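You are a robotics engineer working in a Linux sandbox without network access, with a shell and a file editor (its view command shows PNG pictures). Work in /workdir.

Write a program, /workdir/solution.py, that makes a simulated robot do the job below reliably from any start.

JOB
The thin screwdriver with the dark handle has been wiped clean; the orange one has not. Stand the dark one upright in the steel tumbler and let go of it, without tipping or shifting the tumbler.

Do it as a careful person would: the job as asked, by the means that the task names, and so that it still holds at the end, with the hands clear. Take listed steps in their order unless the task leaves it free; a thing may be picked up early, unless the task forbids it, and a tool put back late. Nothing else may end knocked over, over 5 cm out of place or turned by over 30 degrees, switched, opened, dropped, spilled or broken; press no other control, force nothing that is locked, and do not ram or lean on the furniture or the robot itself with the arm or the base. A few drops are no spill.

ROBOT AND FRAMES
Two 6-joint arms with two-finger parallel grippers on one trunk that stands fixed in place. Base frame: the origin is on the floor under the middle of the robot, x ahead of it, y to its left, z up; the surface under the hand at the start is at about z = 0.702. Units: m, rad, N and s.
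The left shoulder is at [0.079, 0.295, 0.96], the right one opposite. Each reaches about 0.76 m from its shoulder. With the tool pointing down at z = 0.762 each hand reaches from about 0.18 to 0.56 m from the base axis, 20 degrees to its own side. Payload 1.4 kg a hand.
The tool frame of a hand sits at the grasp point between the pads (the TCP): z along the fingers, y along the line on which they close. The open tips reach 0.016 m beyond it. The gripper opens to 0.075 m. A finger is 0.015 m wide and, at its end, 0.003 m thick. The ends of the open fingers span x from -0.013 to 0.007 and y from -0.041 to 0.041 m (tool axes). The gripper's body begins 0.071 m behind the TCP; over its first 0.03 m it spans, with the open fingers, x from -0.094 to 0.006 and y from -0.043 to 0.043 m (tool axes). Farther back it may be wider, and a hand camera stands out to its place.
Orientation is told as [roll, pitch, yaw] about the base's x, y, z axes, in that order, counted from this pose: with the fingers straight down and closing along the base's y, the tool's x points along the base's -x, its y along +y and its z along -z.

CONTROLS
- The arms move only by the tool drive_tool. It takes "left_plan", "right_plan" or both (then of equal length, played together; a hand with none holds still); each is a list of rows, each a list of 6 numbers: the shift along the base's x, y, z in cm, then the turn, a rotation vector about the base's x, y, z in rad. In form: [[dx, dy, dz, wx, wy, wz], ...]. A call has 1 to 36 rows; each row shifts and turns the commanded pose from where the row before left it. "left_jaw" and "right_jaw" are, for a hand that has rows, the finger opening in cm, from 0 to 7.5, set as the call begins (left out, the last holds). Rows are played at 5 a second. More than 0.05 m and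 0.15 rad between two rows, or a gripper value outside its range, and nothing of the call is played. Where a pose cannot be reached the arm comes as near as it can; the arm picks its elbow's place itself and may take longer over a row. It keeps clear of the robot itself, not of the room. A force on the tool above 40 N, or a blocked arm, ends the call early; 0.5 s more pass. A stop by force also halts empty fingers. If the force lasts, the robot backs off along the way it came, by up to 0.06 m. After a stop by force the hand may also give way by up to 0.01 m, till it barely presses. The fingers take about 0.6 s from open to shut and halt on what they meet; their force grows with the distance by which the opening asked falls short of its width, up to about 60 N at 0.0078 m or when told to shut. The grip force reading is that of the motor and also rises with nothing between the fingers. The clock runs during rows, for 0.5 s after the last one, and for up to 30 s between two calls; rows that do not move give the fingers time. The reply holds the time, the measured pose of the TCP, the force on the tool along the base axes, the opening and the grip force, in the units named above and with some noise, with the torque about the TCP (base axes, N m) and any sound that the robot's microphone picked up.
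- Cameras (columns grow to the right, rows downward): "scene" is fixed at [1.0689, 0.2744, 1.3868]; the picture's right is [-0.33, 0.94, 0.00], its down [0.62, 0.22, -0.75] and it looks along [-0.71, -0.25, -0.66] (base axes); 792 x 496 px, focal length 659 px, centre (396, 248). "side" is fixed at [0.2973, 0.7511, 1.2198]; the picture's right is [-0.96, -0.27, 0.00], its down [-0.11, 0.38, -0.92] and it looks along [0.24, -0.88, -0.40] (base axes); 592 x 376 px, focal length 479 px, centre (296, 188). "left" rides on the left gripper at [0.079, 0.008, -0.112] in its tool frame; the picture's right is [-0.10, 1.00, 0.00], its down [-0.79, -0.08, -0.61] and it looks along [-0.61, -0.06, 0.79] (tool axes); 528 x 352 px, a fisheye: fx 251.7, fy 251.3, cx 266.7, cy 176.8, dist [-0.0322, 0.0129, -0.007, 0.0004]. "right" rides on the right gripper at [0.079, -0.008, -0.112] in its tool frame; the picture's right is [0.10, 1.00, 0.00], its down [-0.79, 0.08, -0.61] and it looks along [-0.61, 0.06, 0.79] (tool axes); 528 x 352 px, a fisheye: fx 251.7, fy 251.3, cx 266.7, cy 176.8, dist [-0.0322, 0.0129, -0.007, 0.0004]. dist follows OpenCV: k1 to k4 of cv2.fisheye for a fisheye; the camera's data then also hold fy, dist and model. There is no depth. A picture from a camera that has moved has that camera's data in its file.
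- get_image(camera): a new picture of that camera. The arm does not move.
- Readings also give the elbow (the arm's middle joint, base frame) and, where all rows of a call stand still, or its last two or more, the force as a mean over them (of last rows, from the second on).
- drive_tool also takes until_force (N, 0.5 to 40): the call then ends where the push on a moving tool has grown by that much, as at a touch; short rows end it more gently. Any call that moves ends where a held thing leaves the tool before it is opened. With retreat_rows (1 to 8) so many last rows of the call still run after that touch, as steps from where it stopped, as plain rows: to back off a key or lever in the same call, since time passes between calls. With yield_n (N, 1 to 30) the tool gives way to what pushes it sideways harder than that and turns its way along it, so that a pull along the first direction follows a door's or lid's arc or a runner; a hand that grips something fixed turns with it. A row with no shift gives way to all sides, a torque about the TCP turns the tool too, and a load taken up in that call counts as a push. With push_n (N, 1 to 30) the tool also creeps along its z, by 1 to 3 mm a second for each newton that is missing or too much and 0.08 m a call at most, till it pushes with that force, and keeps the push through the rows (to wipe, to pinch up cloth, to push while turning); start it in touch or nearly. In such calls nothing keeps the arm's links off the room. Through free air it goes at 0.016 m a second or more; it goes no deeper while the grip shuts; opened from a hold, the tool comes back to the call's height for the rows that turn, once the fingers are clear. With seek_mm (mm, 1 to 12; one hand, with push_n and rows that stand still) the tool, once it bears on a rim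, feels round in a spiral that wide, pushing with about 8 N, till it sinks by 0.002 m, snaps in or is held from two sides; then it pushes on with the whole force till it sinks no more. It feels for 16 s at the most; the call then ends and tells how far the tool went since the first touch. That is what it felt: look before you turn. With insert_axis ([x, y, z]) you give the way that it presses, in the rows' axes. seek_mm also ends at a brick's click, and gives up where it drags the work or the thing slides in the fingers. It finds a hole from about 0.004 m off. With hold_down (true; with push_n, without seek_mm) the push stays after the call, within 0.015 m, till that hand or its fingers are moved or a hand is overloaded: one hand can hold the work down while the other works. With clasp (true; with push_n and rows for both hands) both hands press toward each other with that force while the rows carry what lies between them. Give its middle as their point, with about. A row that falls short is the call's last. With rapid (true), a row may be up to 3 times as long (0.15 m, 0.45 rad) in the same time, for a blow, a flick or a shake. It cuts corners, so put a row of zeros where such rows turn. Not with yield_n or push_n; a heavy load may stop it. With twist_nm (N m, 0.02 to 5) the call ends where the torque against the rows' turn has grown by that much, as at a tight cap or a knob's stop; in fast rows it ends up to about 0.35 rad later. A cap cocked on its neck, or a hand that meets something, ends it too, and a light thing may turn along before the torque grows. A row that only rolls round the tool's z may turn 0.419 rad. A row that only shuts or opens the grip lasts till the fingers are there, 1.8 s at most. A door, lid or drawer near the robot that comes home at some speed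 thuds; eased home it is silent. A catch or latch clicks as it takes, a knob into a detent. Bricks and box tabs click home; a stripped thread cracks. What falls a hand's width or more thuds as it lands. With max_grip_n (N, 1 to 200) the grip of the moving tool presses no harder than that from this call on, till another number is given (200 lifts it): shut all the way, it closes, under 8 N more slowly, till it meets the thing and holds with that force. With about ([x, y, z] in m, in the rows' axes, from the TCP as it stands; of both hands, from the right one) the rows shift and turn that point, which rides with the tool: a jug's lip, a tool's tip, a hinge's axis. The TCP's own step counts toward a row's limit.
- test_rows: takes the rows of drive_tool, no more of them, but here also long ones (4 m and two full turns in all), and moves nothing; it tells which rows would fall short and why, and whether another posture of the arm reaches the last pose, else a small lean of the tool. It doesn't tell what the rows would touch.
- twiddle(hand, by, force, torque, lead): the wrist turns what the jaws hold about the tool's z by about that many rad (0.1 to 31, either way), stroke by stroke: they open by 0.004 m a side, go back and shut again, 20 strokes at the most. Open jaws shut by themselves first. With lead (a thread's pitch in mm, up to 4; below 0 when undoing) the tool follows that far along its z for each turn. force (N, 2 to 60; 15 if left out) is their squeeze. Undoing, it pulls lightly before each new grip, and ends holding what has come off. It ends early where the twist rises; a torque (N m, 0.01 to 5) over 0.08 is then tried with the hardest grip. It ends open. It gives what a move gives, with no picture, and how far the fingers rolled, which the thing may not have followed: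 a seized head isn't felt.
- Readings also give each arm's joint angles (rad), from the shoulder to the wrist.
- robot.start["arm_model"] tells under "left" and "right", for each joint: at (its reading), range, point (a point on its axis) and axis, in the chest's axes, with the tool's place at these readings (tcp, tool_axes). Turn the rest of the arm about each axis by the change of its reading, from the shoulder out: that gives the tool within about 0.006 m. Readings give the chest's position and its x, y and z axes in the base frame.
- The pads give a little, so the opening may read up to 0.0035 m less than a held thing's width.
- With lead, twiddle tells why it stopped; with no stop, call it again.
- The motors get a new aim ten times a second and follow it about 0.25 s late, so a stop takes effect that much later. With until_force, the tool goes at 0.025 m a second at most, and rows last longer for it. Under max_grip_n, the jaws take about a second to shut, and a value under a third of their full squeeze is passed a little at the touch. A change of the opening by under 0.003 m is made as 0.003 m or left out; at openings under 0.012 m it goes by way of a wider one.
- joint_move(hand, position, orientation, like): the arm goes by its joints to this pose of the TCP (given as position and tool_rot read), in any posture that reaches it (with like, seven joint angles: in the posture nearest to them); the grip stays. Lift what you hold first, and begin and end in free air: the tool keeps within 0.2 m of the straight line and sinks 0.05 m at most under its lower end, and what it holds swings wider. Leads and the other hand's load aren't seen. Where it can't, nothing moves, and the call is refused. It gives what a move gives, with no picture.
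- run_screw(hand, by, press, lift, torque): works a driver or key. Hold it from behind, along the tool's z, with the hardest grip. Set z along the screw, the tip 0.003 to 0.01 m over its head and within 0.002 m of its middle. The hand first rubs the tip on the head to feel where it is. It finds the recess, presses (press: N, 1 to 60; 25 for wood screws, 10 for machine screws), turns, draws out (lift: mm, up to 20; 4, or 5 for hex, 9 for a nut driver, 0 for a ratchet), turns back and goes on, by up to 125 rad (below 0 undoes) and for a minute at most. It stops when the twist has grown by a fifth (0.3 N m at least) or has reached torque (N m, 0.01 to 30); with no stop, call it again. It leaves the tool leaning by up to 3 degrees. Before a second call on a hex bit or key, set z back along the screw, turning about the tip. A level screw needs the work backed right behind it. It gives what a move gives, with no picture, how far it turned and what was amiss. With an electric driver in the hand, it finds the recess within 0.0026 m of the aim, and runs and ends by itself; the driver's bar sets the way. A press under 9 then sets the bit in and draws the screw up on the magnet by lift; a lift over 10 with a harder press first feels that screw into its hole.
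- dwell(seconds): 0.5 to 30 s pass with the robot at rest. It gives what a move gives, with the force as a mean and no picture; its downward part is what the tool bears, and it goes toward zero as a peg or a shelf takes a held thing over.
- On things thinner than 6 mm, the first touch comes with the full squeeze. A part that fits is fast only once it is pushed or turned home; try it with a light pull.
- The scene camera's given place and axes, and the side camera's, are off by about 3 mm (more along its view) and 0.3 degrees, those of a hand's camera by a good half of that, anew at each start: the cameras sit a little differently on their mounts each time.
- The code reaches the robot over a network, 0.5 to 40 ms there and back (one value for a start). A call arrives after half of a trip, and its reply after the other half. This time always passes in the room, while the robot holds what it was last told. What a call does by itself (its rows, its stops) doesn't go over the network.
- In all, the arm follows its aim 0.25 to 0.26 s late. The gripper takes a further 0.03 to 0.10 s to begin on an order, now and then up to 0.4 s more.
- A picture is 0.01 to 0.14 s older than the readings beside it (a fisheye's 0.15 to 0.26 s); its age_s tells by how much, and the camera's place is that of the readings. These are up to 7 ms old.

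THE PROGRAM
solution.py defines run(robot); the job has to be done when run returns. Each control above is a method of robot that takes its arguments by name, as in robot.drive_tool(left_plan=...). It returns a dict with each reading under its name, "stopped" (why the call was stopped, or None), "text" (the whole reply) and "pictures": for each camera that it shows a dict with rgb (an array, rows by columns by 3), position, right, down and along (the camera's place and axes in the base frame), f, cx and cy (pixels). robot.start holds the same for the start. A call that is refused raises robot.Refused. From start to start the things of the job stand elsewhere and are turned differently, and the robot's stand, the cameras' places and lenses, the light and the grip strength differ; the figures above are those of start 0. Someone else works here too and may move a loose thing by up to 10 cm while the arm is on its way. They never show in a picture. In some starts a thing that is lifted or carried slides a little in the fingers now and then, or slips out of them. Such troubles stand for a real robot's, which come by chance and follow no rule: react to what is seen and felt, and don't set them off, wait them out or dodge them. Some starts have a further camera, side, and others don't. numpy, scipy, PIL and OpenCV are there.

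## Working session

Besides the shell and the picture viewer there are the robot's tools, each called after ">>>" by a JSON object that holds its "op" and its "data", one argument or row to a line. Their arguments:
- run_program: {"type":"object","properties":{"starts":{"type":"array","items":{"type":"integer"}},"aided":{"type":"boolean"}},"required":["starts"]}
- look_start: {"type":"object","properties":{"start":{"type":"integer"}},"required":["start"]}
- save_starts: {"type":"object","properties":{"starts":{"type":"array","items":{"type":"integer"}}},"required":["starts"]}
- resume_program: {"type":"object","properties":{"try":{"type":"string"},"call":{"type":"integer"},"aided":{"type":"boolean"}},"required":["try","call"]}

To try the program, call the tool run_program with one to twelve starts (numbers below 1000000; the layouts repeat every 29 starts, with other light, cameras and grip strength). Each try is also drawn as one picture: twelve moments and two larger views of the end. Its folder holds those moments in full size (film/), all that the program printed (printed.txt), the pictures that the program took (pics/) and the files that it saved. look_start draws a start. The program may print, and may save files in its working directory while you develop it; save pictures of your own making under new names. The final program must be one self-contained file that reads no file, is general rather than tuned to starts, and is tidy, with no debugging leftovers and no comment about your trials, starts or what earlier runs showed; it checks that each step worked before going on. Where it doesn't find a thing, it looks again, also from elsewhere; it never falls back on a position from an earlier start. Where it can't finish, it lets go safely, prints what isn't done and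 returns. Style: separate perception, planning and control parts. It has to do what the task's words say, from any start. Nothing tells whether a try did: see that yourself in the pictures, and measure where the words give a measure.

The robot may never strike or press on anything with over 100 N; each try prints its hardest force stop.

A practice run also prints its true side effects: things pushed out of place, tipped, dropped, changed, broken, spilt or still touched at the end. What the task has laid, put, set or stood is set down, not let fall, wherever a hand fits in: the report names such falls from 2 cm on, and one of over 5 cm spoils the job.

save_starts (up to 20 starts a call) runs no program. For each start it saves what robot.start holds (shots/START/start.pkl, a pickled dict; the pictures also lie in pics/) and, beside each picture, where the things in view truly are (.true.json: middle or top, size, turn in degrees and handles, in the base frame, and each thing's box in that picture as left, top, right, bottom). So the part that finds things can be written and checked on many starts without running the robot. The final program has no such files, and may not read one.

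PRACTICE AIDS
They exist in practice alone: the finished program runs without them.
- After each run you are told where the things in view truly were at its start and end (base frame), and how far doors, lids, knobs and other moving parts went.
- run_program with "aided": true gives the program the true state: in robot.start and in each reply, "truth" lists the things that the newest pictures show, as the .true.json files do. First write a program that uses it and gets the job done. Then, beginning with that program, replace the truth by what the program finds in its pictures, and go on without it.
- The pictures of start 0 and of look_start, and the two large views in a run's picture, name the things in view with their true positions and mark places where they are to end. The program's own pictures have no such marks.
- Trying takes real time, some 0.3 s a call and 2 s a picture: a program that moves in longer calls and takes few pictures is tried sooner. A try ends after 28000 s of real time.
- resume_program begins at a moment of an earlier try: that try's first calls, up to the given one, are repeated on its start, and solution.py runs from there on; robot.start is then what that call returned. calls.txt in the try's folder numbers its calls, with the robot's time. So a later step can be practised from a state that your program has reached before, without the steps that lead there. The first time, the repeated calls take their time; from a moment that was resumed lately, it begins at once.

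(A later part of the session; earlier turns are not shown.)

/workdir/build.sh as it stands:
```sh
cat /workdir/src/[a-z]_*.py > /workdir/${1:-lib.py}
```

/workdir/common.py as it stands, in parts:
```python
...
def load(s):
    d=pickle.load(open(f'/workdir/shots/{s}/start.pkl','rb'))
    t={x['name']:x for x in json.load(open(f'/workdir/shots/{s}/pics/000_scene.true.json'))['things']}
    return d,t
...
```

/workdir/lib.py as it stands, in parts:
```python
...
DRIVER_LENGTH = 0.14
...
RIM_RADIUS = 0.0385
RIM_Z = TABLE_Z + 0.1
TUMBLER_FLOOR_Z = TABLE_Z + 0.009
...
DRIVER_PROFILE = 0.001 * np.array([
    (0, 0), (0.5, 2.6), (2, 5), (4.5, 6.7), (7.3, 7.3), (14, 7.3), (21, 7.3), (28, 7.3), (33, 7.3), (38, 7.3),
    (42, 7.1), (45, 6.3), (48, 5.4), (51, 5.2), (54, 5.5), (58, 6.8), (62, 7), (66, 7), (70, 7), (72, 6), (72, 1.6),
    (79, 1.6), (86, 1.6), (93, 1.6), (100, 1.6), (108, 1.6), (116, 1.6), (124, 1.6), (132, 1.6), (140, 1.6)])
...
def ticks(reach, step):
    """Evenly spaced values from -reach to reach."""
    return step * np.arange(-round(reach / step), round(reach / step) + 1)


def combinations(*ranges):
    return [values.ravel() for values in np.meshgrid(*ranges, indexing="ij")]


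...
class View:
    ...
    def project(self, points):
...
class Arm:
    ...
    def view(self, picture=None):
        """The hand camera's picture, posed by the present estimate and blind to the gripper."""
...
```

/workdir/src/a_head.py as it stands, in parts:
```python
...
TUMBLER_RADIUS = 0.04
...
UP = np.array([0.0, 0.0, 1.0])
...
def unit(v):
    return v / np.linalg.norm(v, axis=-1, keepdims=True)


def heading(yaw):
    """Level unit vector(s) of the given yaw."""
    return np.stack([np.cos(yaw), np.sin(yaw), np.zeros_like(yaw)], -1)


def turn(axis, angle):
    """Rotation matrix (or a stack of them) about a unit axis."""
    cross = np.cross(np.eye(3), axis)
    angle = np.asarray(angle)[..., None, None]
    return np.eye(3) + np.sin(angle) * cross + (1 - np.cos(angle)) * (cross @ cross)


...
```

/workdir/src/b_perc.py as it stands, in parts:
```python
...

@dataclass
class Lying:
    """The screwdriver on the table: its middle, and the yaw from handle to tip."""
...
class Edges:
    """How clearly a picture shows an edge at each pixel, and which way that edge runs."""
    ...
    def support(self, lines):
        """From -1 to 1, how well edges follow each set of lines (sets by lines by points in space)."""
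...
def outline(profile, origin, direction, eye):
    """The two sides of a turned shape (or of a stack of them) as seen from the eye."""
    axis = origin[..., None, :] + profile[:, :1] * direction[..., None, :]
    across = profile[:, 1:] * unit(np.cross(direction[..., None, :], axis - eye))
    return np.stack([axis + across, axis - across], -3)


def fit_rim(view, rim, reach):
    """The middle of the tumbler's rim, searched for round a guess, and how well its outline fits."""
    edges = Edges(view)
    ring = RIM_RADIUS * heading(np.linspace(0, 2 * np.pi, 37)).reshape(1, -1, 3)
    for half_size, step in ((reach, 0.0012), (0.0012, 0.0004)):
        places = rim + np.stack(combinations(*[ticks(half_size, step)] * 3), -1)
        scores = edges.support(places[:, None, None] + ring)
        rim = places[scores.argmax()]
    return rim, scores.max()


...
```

View /workdir/view/a.png

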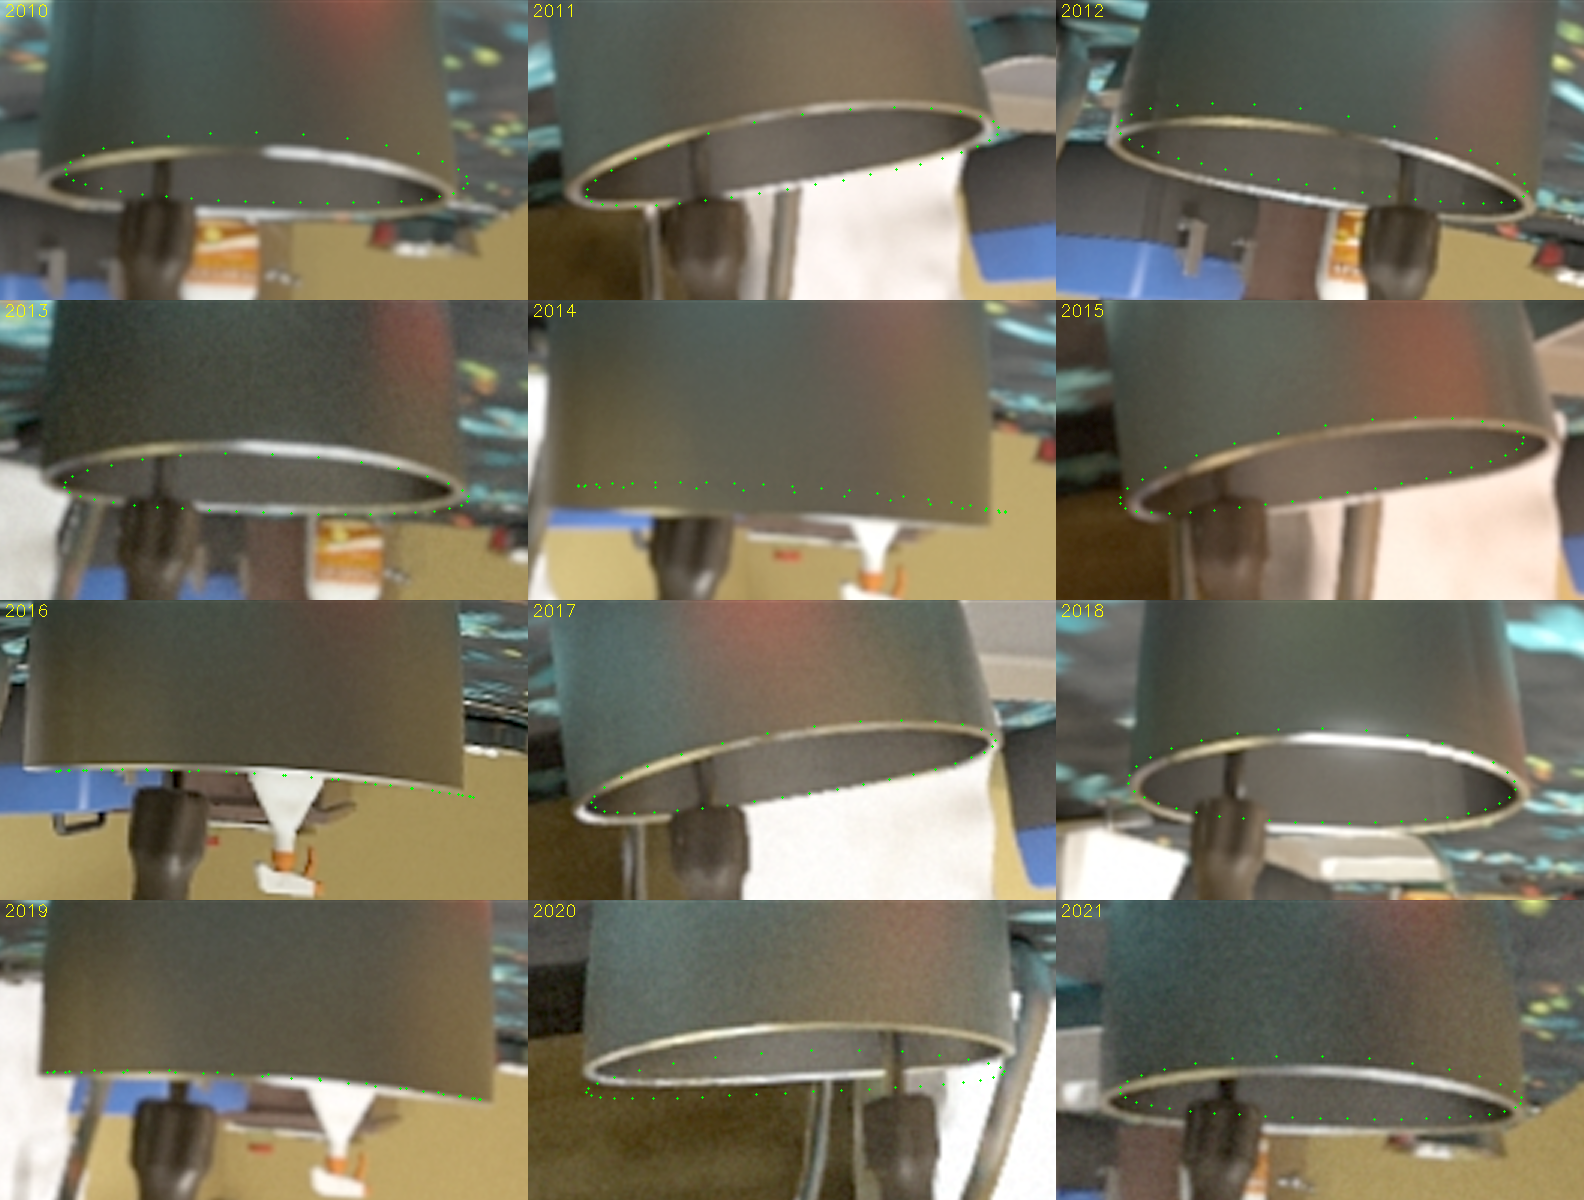

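```bash
cd /workdir && python - <<'E'
p=open('src/b_perc.py').read()
p=p.replace('''    across = profile[:, 1:] * unit(np.cross(direction[..., None, :], axis - eye))
    return np.stack([axis + across, axis - across], -3)
''','''    aside, radius = np.cross(direction[..., None, :], axis - eye), profile[:, 1:]
    across = radius * aside / np.sqrt(np.maximum((aside ** 2).sum(-1, keepdims=True) - radius ** 2, 1e-6))
    return np.stack([axis + across, axis - across], -3)
''')
p=p.replace('''        scores = edges.support(places[:, None, None] + ring)
''','''        walls = outline(TUMBLER_PROFILE, places, -UP, view.position)
        scores = (edges.support(places[:, None, None] + ring) + edges.support(walls)) / 2
''')
open('src/b_perc.py','w').write(p)
h=open('src/a_head.py').read()
h=h.replace('''
HANDS =''','''# The tumbler's radius below its rim.
TUMBLER_PROFILE = np.linspace([0.001, TUMBLER_RADIUS], [0.036, TUMBLER_RADIUS - 0.0012], 11)

HANDS =''')
open('src/a_head.py','w').write(h)
E
sh build.sh; cat > t_rim.py <<'E'
import pickle,sys,cv2,numpy as np,time
from lib import *
np.set_printoptions(precision=1,suppress=True,linewidth=220,formatter={'float':lambda x:f'{x:5.1f}'})
S=pickle.load(open('cache/states.pkl','rb'))
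for s in S:
  rims=[fit_rim(s['seq'][j]['view'],s['rim'],.014) for j in (-7,-1,-5,-4,-3,-2)]
  z=s['seq'][-4]['tool'][:,2]; a=np.arctan2(z[1],z[0])
  print(s['run'][-4:],' '.join(f"{(r-s['rim'])@turn(UP,a)*1000} {b:.2f}" for r,b in rims),'neg %.2f %.2f'%tuple(fit_rim(s['seq'][j]['view'],s['rim']+.06*heading(a+1.57),.014)[1] for j in (-4,-3)),flush=True)
E
python t_rim.py
```

```text
2010 [  6.4  -0.8  -4.0] 0.46 [  3.7  -0.7  -3.2] 0.46 [  6.9  -2.4  -0.8] 0.34 [  6.8  -1.0   1.2] 0.30 [  8.0  -1.2   3.6] 0.52 [  8.2  -0.9   2.8] 0.57 neg 0.10 0.18
2011 [  7.3  -0.5  -4.4] 0.41 [  8.2  -0.6  -4.8] 0.43 [  0.9  -1.4  -2.4] 0.25 [  0.5  -1.5  -1.6] 0.43 [ -0.4  -2.7   0.4] 0.50 [ -0.5  -2.3   2.0] 0.52 neg 0.13 0.24
2012 [  7.7  -1.6  -5.2] 0.34 [  6.8   0.5  -5.2] 0.38 [ -0.9   0.1   1.2] 0.35 [  3.6   0.9   2.4] 0.38 [  3.7   1.7   3.6] 0.37 [  4.0   3.5   3.2] 0.40 neg 0.14 0.10
2013 [ -2.8  -0.6   0.4] 0.49 [ -2.2   0.0  -0.4] 0.52 [ -0.0  -2.2  -1.6] 0.29 [  0.2  -2.7  -2.0] 0.36 [  0.8  -1.2   1.2] 0.39 [  0.1  -0.9   3.6] 0.43 neg 0.16 0.12
2014 [  5.2   0.1  -3.2] 0.45 [  5.1  -0.2  -4.0] 0.44 [ -0.8  -4.4   0.8] 0.25 [  0.4  -4.5   6.0] 0.37 [ -0.2  -3.8   2.8] 0.43 [  4.3  -2.1   4.8] 0.41 neg 0.10 0.15
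2015 [ -2.0  -0.3   0.0] 0.46 [ -5.3  -0.6   4.8] 0.45 [  8.7  12.5  14.8] 0.03 [ -3.9   3.7   1.6] 0.40 [ -4.1   1.9   3.2] 0.43 [ -4.2   2.3   3.2] 0.39 neg 0.14 0.24
2016 [  4.5  -0.7  -3.6] 0.39 [  2.7  -0.8  -2.4] 0.41 [  0.9  -3.9  -2.0] 0.22 [  4.7  -2.1  -1.2] 0.55 [  6.7  -0.8   3.2] 0.41 [  0.3  -3.2   2.0] 0.44 neg 0.18 0.13
2017 [  9.1   1.5  -5.2] 0.38 [ -2.9   0.3  -0.4] 0.37 [ -0.7  -1.3   1.6] 0.23 [ -2.3  -1.6   0.4] 0.49 [ -2.5  -2.2   4.8] 0.46 [ -2.7  -1.8   4.8] 0.44 neg 0.15 0.23
2018 [  5.3  -0.8  -4.0] 0.43 [  3.1  -0.8  -2.8] 0.44 [  1.5   1.6  -0.8] 0.32 [  6.2   1.4   0.4] 0.45 [  7.9   0.3   1.6] 0.35 [  1.2   0.8   1.2] 0.37 neg 0.20 0.17
2019 [  2.8   0.6  -2.4] 0.41 [  2.8   0.6  -2.4] 0.47 [  1.2  -1.3   0.0] 0.27 [  0.1   0.4   0.0] 0.52 [  0.1  -0.9   2.0] 0.49 [  0.4  -0.1   2.0] 0.47 neg 0.24 0.08
2020 [  3.7   0.3  -0.4] 0.40 [ -1.0   0.5   3.2] 0.43 [ -0.5   0.3  -2.4] 0.24 [  1.1   0.3  -4.8] 0.45 [  8.7  -2.4   2.4] 0.36 [  8.3  -2.5  -0.4] 0.38 neg 0.12 0.17
2021 [  4.2   0.7  -1.6] 0.41 [  3.9   0.9  -2.0] 0.42 [ -1.7  -2.7   1.6] 0.32 [ -2.7  -2.1   2.4] 0.38 [  3.7   1.4   6.4] 0.46 [  4.2   2.1   5.6] 0.45 neg 0.12 0.16
```

```bash
cd /workdir && python - <<'E'
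p=open('src/b_perc.py').read()
i=p.index('def fit_rim'); j=p.index('@dataclass\nclass Held')
p=p[:i]+'''def fit_rim(edges, guess, reach):
    """The middle of the tumbler's rim, searched for up to reach beside a guess, and how well it fits."""
    eye = edges.view.position
    away = unit((guess - eye) * [1, 1, 0])
    frame = np.array([away, np.cross(UP, away), UP])
    ring = RIM_RADIUS * heading(np.linspace(0, 2 * np.pi, 37))
    rim = guess
    for grid in ((ticks(0.009, 0.003), ticks(reach, 0.001), ticks(0.01, 0.001)),
                 (ticks(0.002, 0.001), ticks(0.001, 0.0003), ticks(0.001, 0.0003))):
        places = rim + np.stack(combinations(*grid), -1) @ frame
        walls = outline(TUMBLER_PROFILE, places, -UP, eye)
        scores = (edges.support(places[:, None, None] + ring) + edges.support(walls)) / 2
        best = np.argmax(scores - 0.06 * ((places - guess) @ away / 0.008) ** 2)
        rim = places[best]
    return rim, scores[best]


def fit_standing(views, rim):
    """The lean of a screwdriver standing in the tumbler, and how well the views show its handle."""
    azimuth, radius, x, y = combinations(np.radians(np.arange(0, 360, 3)), [0.029, 0.031], *[ticks(0.03, 0.006)] * 2)
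    inside = np.hypot(x, y) < 0.035
    tips = np.c_[x, y, np.full(len(x), TUMBLER_FLOOR_Z - RIM_Z)][inside]
    directions = unit(tips - (radius[:, None] * heading(azimuth))[inside])
    scores = []
    for edges in map(Edges, views):
        own_rim, score = fit_rim(edges, rim, 0.008)
        if score > 0.2:
            butts = own_rim + tips - DRIVER_LENGTH * directions
            scores.append(edges.support(outline(DRIVER_PROFILE[:11], butts, directions, edges.view.position)))
    if not scores:
        return 0.0, 0.0
    total = np.sum(scores, 0) / np.sqrt(len(scores))
    return np.arccos(-directions[total.argmax(), 2]), total.max()


'''+p[j:]
open('src/b_perc.py','w').write(p)
E
sh build.sh; cat > t_stand.py <<'E'
import pickle,sys,cv2,numpy as np,time
from lib import *
np.set_printoptions(precision=1,suppress=True,linewidth=220,formatter={'float':lambda x:f'{x:5.1f}'})
S=pickle.load(open('cache/states.pkl','rb')); F=pickle.load(open('cache/states2.pkl','rb'))
t=time.time()
for s,f in zip(S,F):
  h=s['seq'][-1]['view']; A=[x['view'] for x in f['seq'][-2:]]; N=[x['view'] for x in f['seq'][:2]]; hn=s['seq'][-7]['view']
  out=[fit_standing(v,s['rim']) for v in ([h]+A,[h,A[0]],[h],A,A[:1],[hn]+N,[hn,N[0]],[hn],N,N[:1])]
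  print(s['run'][-4:],' | '.join(f"{np.degrees(a):2.0f} {b:.2f}" for a,b in out),'rim',' '.join('%.2f'%fit_rim(Edges(v),s['rim'],.008)[1] for v in [h]+A),flush=True)
print(time.time()-t)
E
python t_stand.py
```

```text
2010 31 0.41 | 31 0.41 | 31 0.43 | 19 0.39 | 19 0.39 | 29 0.31 | 29 0.31 | 21 0.38 | 13 0.34 | 13 0.34 rim 0.46 0.55 0.17
2011 15 0.30 | 12 0.32 | 28 0.31 |  4 0.31 | 17 0.36 | 34 0.29 | 31 0.29 | 31 0.31 |  8 0.33 | 23 0.37 rim 0.42 0.42 0.32
2012 23 0.44 | 12 0.45 | 24 0.42 | 11 0.39 |  4 0.40 | 13 0.31 | 11 0.28 | 20 0.34 | 11 0.33 | 19 0.38 rim 0.38 0.45 0.24
2013 12 0.40 | 12 0.46 | 12 0.43 | 22 0.28 | 17 0.34 |  5 0.25 |  8 0.37 | 25 0.38 |  4 0.22 |  2 0.35 rim 0.52 0.35 0.28
2014 18 0.43 | 22 0.46 | 19 0.31 | 26 0.41 | 26 0.47 | 26 0.22 | 23 0.34 | 22 0.42 |  7 0.22 | 10 0.28 rim 0.44 0.47 0.30
2015 16 0.51 | 16 0.57 | 16 0.51 | 23 0.49 | 19 0.42 | 25 0.27 | 32 0.31 | 32 0.33 | 30 0.29 | 31 0.35 rim 0.45 0.37 0.27
2016 16 0.39 | 16 0.39 | 17 0.35 | 23 0.34 | 23 0.34 | 25 0.44 | 25 0.44 | 16 0.35 | 22 0.46 | 22 0.46 rim 0.41 0.55 0.19
2017 20 0.40 | 20 0.42 | 17 0.48 | 16 0.39 | 12 0.31 | 33 0.29 | 16 0.29 | 32 0.30 | 33 0.35 | 14 0.34 rim 0.37 0.45 0.29
2018 24 0.45 | 24 0.45 | 11 0.41 | 17 0.45 | 17 0.45 | 28 0.36 | 28 0.36 | 14 0.38 | 24 0.41 | 24 0.41 rim 0.44 0.45 0.04
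2019 18 0.46 | 22 0.49 | 15 0.38 | 19 0.58 | 18 0.46 |  8 0.25 |  3 0.32 | 19 0.33 | 26 0.21 | 25 0.32 rim 0.47 0.30 0.40
2020 31 0.51 | 31 0.51 | 31 0.47 | 33 0.46 | 31 0.49 | 33 0.37 | 19 0.37 | 31 0.32 | 20 0.43 | 19 0.47 rim 0.42 0.48 0.34
2021 12 0.49 | 12 0.44 | 31 0.36 | 11 0.43 | 16 0.40 | 17 0.35 | 22 0.31 |  4 0.28 | 17 0.35 | 10 0.33 rim 0.42 0.42 0.29
31.379396438598633
```

```bash
cd /workdir && cat > v_fin.py <<'E'
import pickle,sys,cv2,numpy as np
from lib import *
from common import grid
S=pickle.load(open('cache/states.pkl','rb')); F=pickle.load(open('cache/states2.pkl','rb'))
ims=[]
for s,f in zip(S,F):
  for v in [s['seq'][-1]['view']]+[x['view'] for x in f['seq'][-2:]]:
    c=v.project(s['rim']+[0,0,.01]); Z=260/(0.13*v.focal[0]/np.linalg.norm(v.position-s['rim'])); x0,y0=c-130/Z
    im=cv2.warpAffine(v.rgb[...,::-1].copy(),np.float32([[Z,0,-Z*x0],[0,Z,-Z*y0]]),(260,220),flags=cv2.INTER_CUBIC)
    cv2.putText(im,s['run'][-4:],(4,16),0,0.55,(0,255,255),1)
    ims.append(im)
cv2.imwrite('view/a.png',grid(ims,6))
E
python v_fin.py
```

```text
(no output)
```

View /workdir/view/a.png

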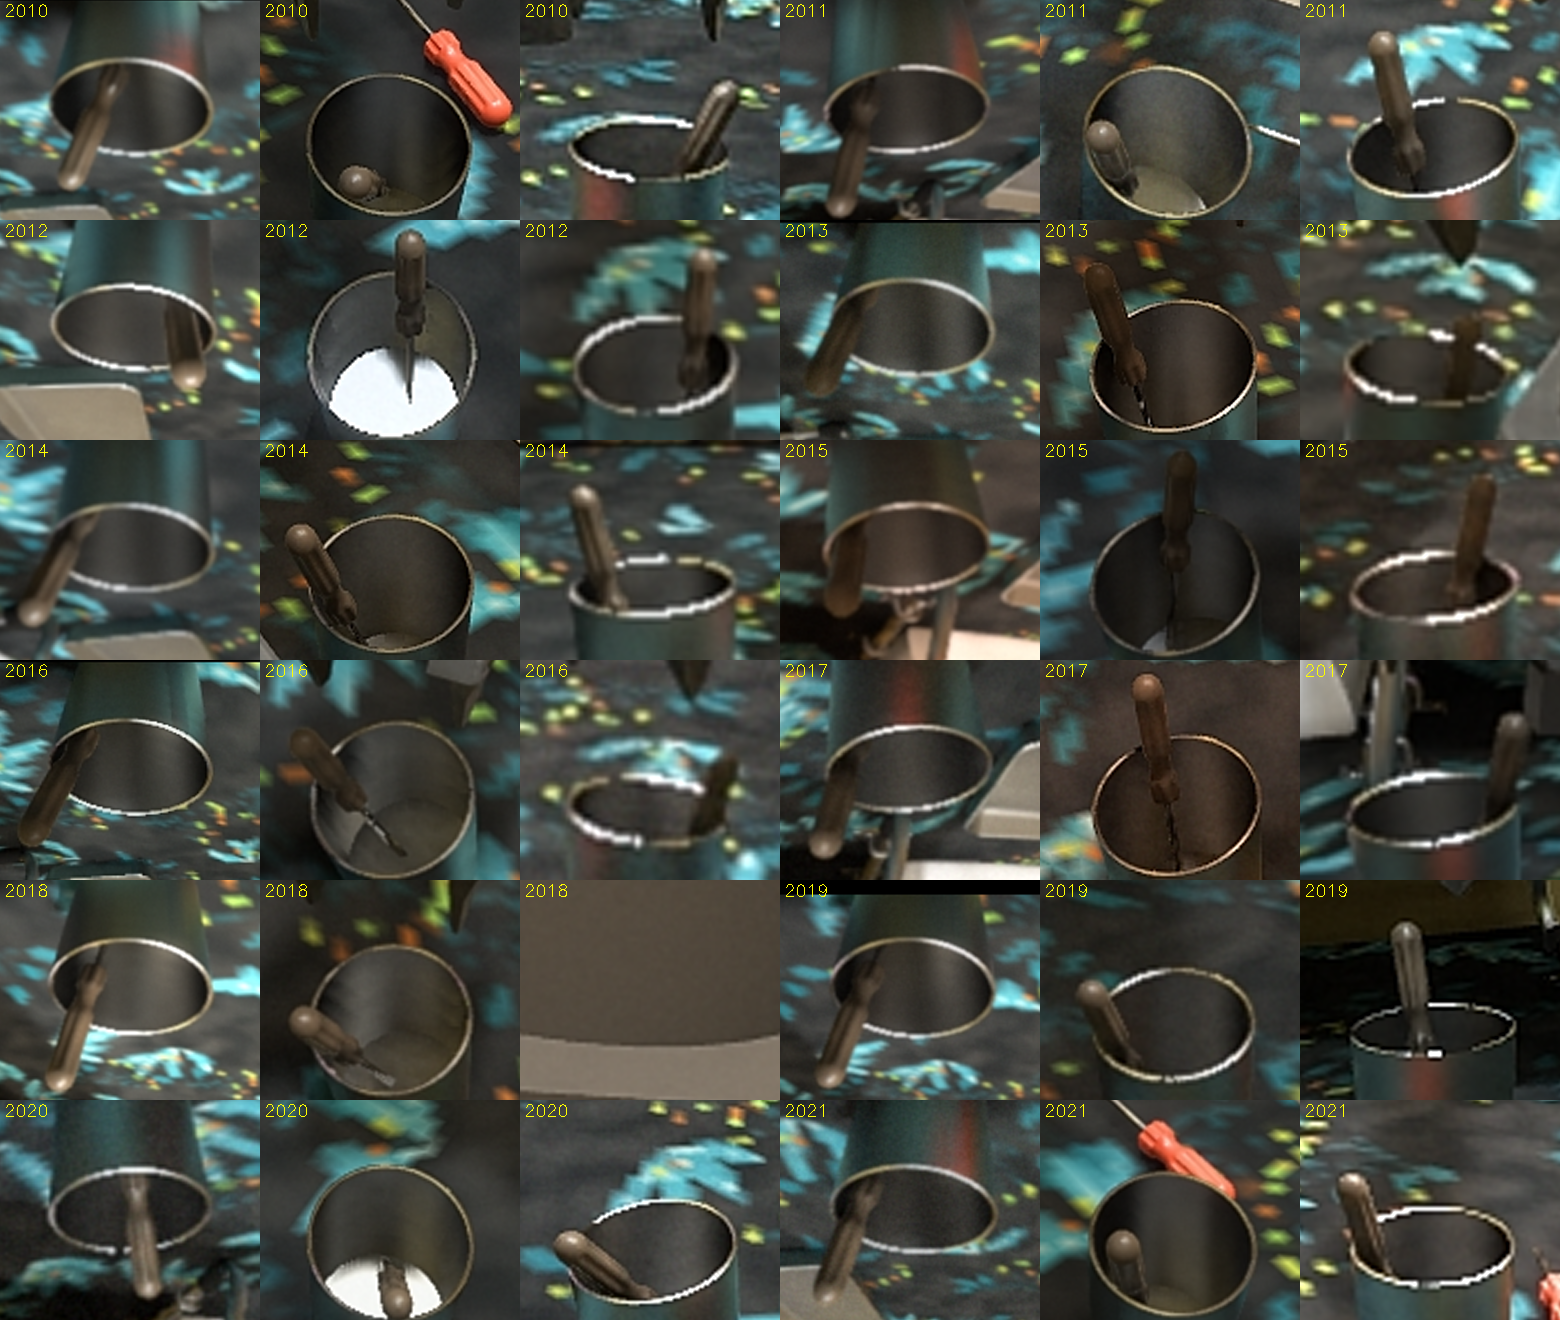

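```bash
cd /workdir && python - <<'E'
p=open('src/b_perc.py').read()
p=p.replace('''def fit_standing(views, rim):''','''def warmer_than_flanks(view, butts, directions):
    """From -1 to 1, how much browner than what lies beside it each guess at the handle looks."""
    red, green, _ = np.moveaxis(np.log(cv2.GaussianBlur(view.rgb.astype(np.float32), (0, 0), 0.8) + 8), -1, 0)
    warmth = np.clip(red - green, -0.05, 0.45) * view.usable

    def sampled(radius):
        profile = np.c_[np.linspace(0.005, 0.045, 9), np.full(9, radius)]
        columns, rows = np.moveaxis(view.project(outline(profile, butts, directions, view.position)), -1, 0)
        return map_coordinates(warmth, [rows, columns], order=1)

    return np.clip((sampled(0.004).min(-2) - sampled(0.011).max(-2)) / 0.08, -1, 1).mean(-1)


def fit_standing(views, rim):''')
p=p.replace('''            scores.append(edges.support(outline(DRIVER_PROFILE[:11], butts, directions, edges.view.position)))
''','''            sides = outline(DRIVER_PROFILE[:11], butts, directions, edges.view.position)
            scores.append(edges.support(sides) + 0.7 * warmer_than_flanks(edges.view, butts, directions))
''')
open('src/b_perc.py','w').write(p)
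E
sh build.sh; python t_stand.py
```

```text
2010 30 1.37 | 30 1.37 | 31 1.13 | 29 0.96 | 29 0.96 |  4 0.35 |  4 0.35 | 17 0.66 | 33 0.53 | 33 0.53 rim 0.46 0.55 0.17
2011 15 1.28 | 12 1.11 | 27 0.85 | 15 1.03 | 22 1.01 | 26 0.22 | 31 0.30 | 11 0.67 | 28 0.40 | 29 0.89 rim 0.42 0.42 0.32
2012 20 1.40 | 12 1.26 | 15 0.88 | 23 1.21 | 26 0.97 |  6 0.20 |  2 0.28 |  2 0.41 | 20 0.25 | 19 0.40 rim 0.38 0.45 0.24
2013 12 1.56 | 12 1.45 | 12 1.12 |  8 1.23 | 12 1.04 | 10 0.26 | 30 0.38 |  2 0.71 | 29 0.23 | 26 0.40 rim 0.52 0.35 0.28
2014 18 1.33 | 18 1.06 | 20 1.00 | 26 1.01 | 27 0.94 | 32 0.12 | 34 0.21 | 34 0.28 | 34 0.38 | 34 0.70 rim 0.44 0.47 0.30
2015 16 1.50 | 18 1.50 | 14 1.07 | 20 1.25 | 19 1.12 | 32 0.23 | 33 0.40 | 33 0.55 | 32 0.45 | 32 0.70 rim 0.45 0.37 0.27
2016 17 0.91 | 17 0.91 | 16 1.05 | 20 0.70 | 20 0.70 | 18 0.55 | 18 0.55 |  2 0.80 | 12 0.62 | 12 0.62 rim 0.41 0.55 0.19
2017 14 1.41 | 14 1.23 | 17 1.13 | 16 1.12 | 16 0.94 | 34 0.22 | 35 0.40 | 12 0.61 | 34 0.44 | 35 0.76 rim 0.37 0.45 0.29
2018 11 1.38 | 11 1.38 | 11 1.11 | 17 1.04 | 17 1.04 | 13 0.71 | 13 0.71 | 11 0.83 | 10 0.54 | 10 0.54 rim 0.44 0.45 0.04
2019 18 0.95 | 15 1.04 | 12 0.97 | 18 0.86 | 24 0.87 | 16 0.14 |  4 0.34 |  4 0.62 | 33 0.10 | 34 0.32 rim 0.47 0.30 0.40
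2020 26 1.17 | 31 1.41 | 31 1.04 | 17 1.03 | 31 1.10 | 33 0.13 | 35 0.17 | 31 0.30 | 22 0.35 | 22 0.53 rim 0.42 0.48 0.34
2021 12 1.29 | 12 1.00 | 13 1.01 | 11 0.94 | 32 0.83 | 20 0.26 |  5 0.42 |  1 0.62 | 32 0.45 | 32 0.73 rim 0.42 0.42 0.29
56.577392578125
```

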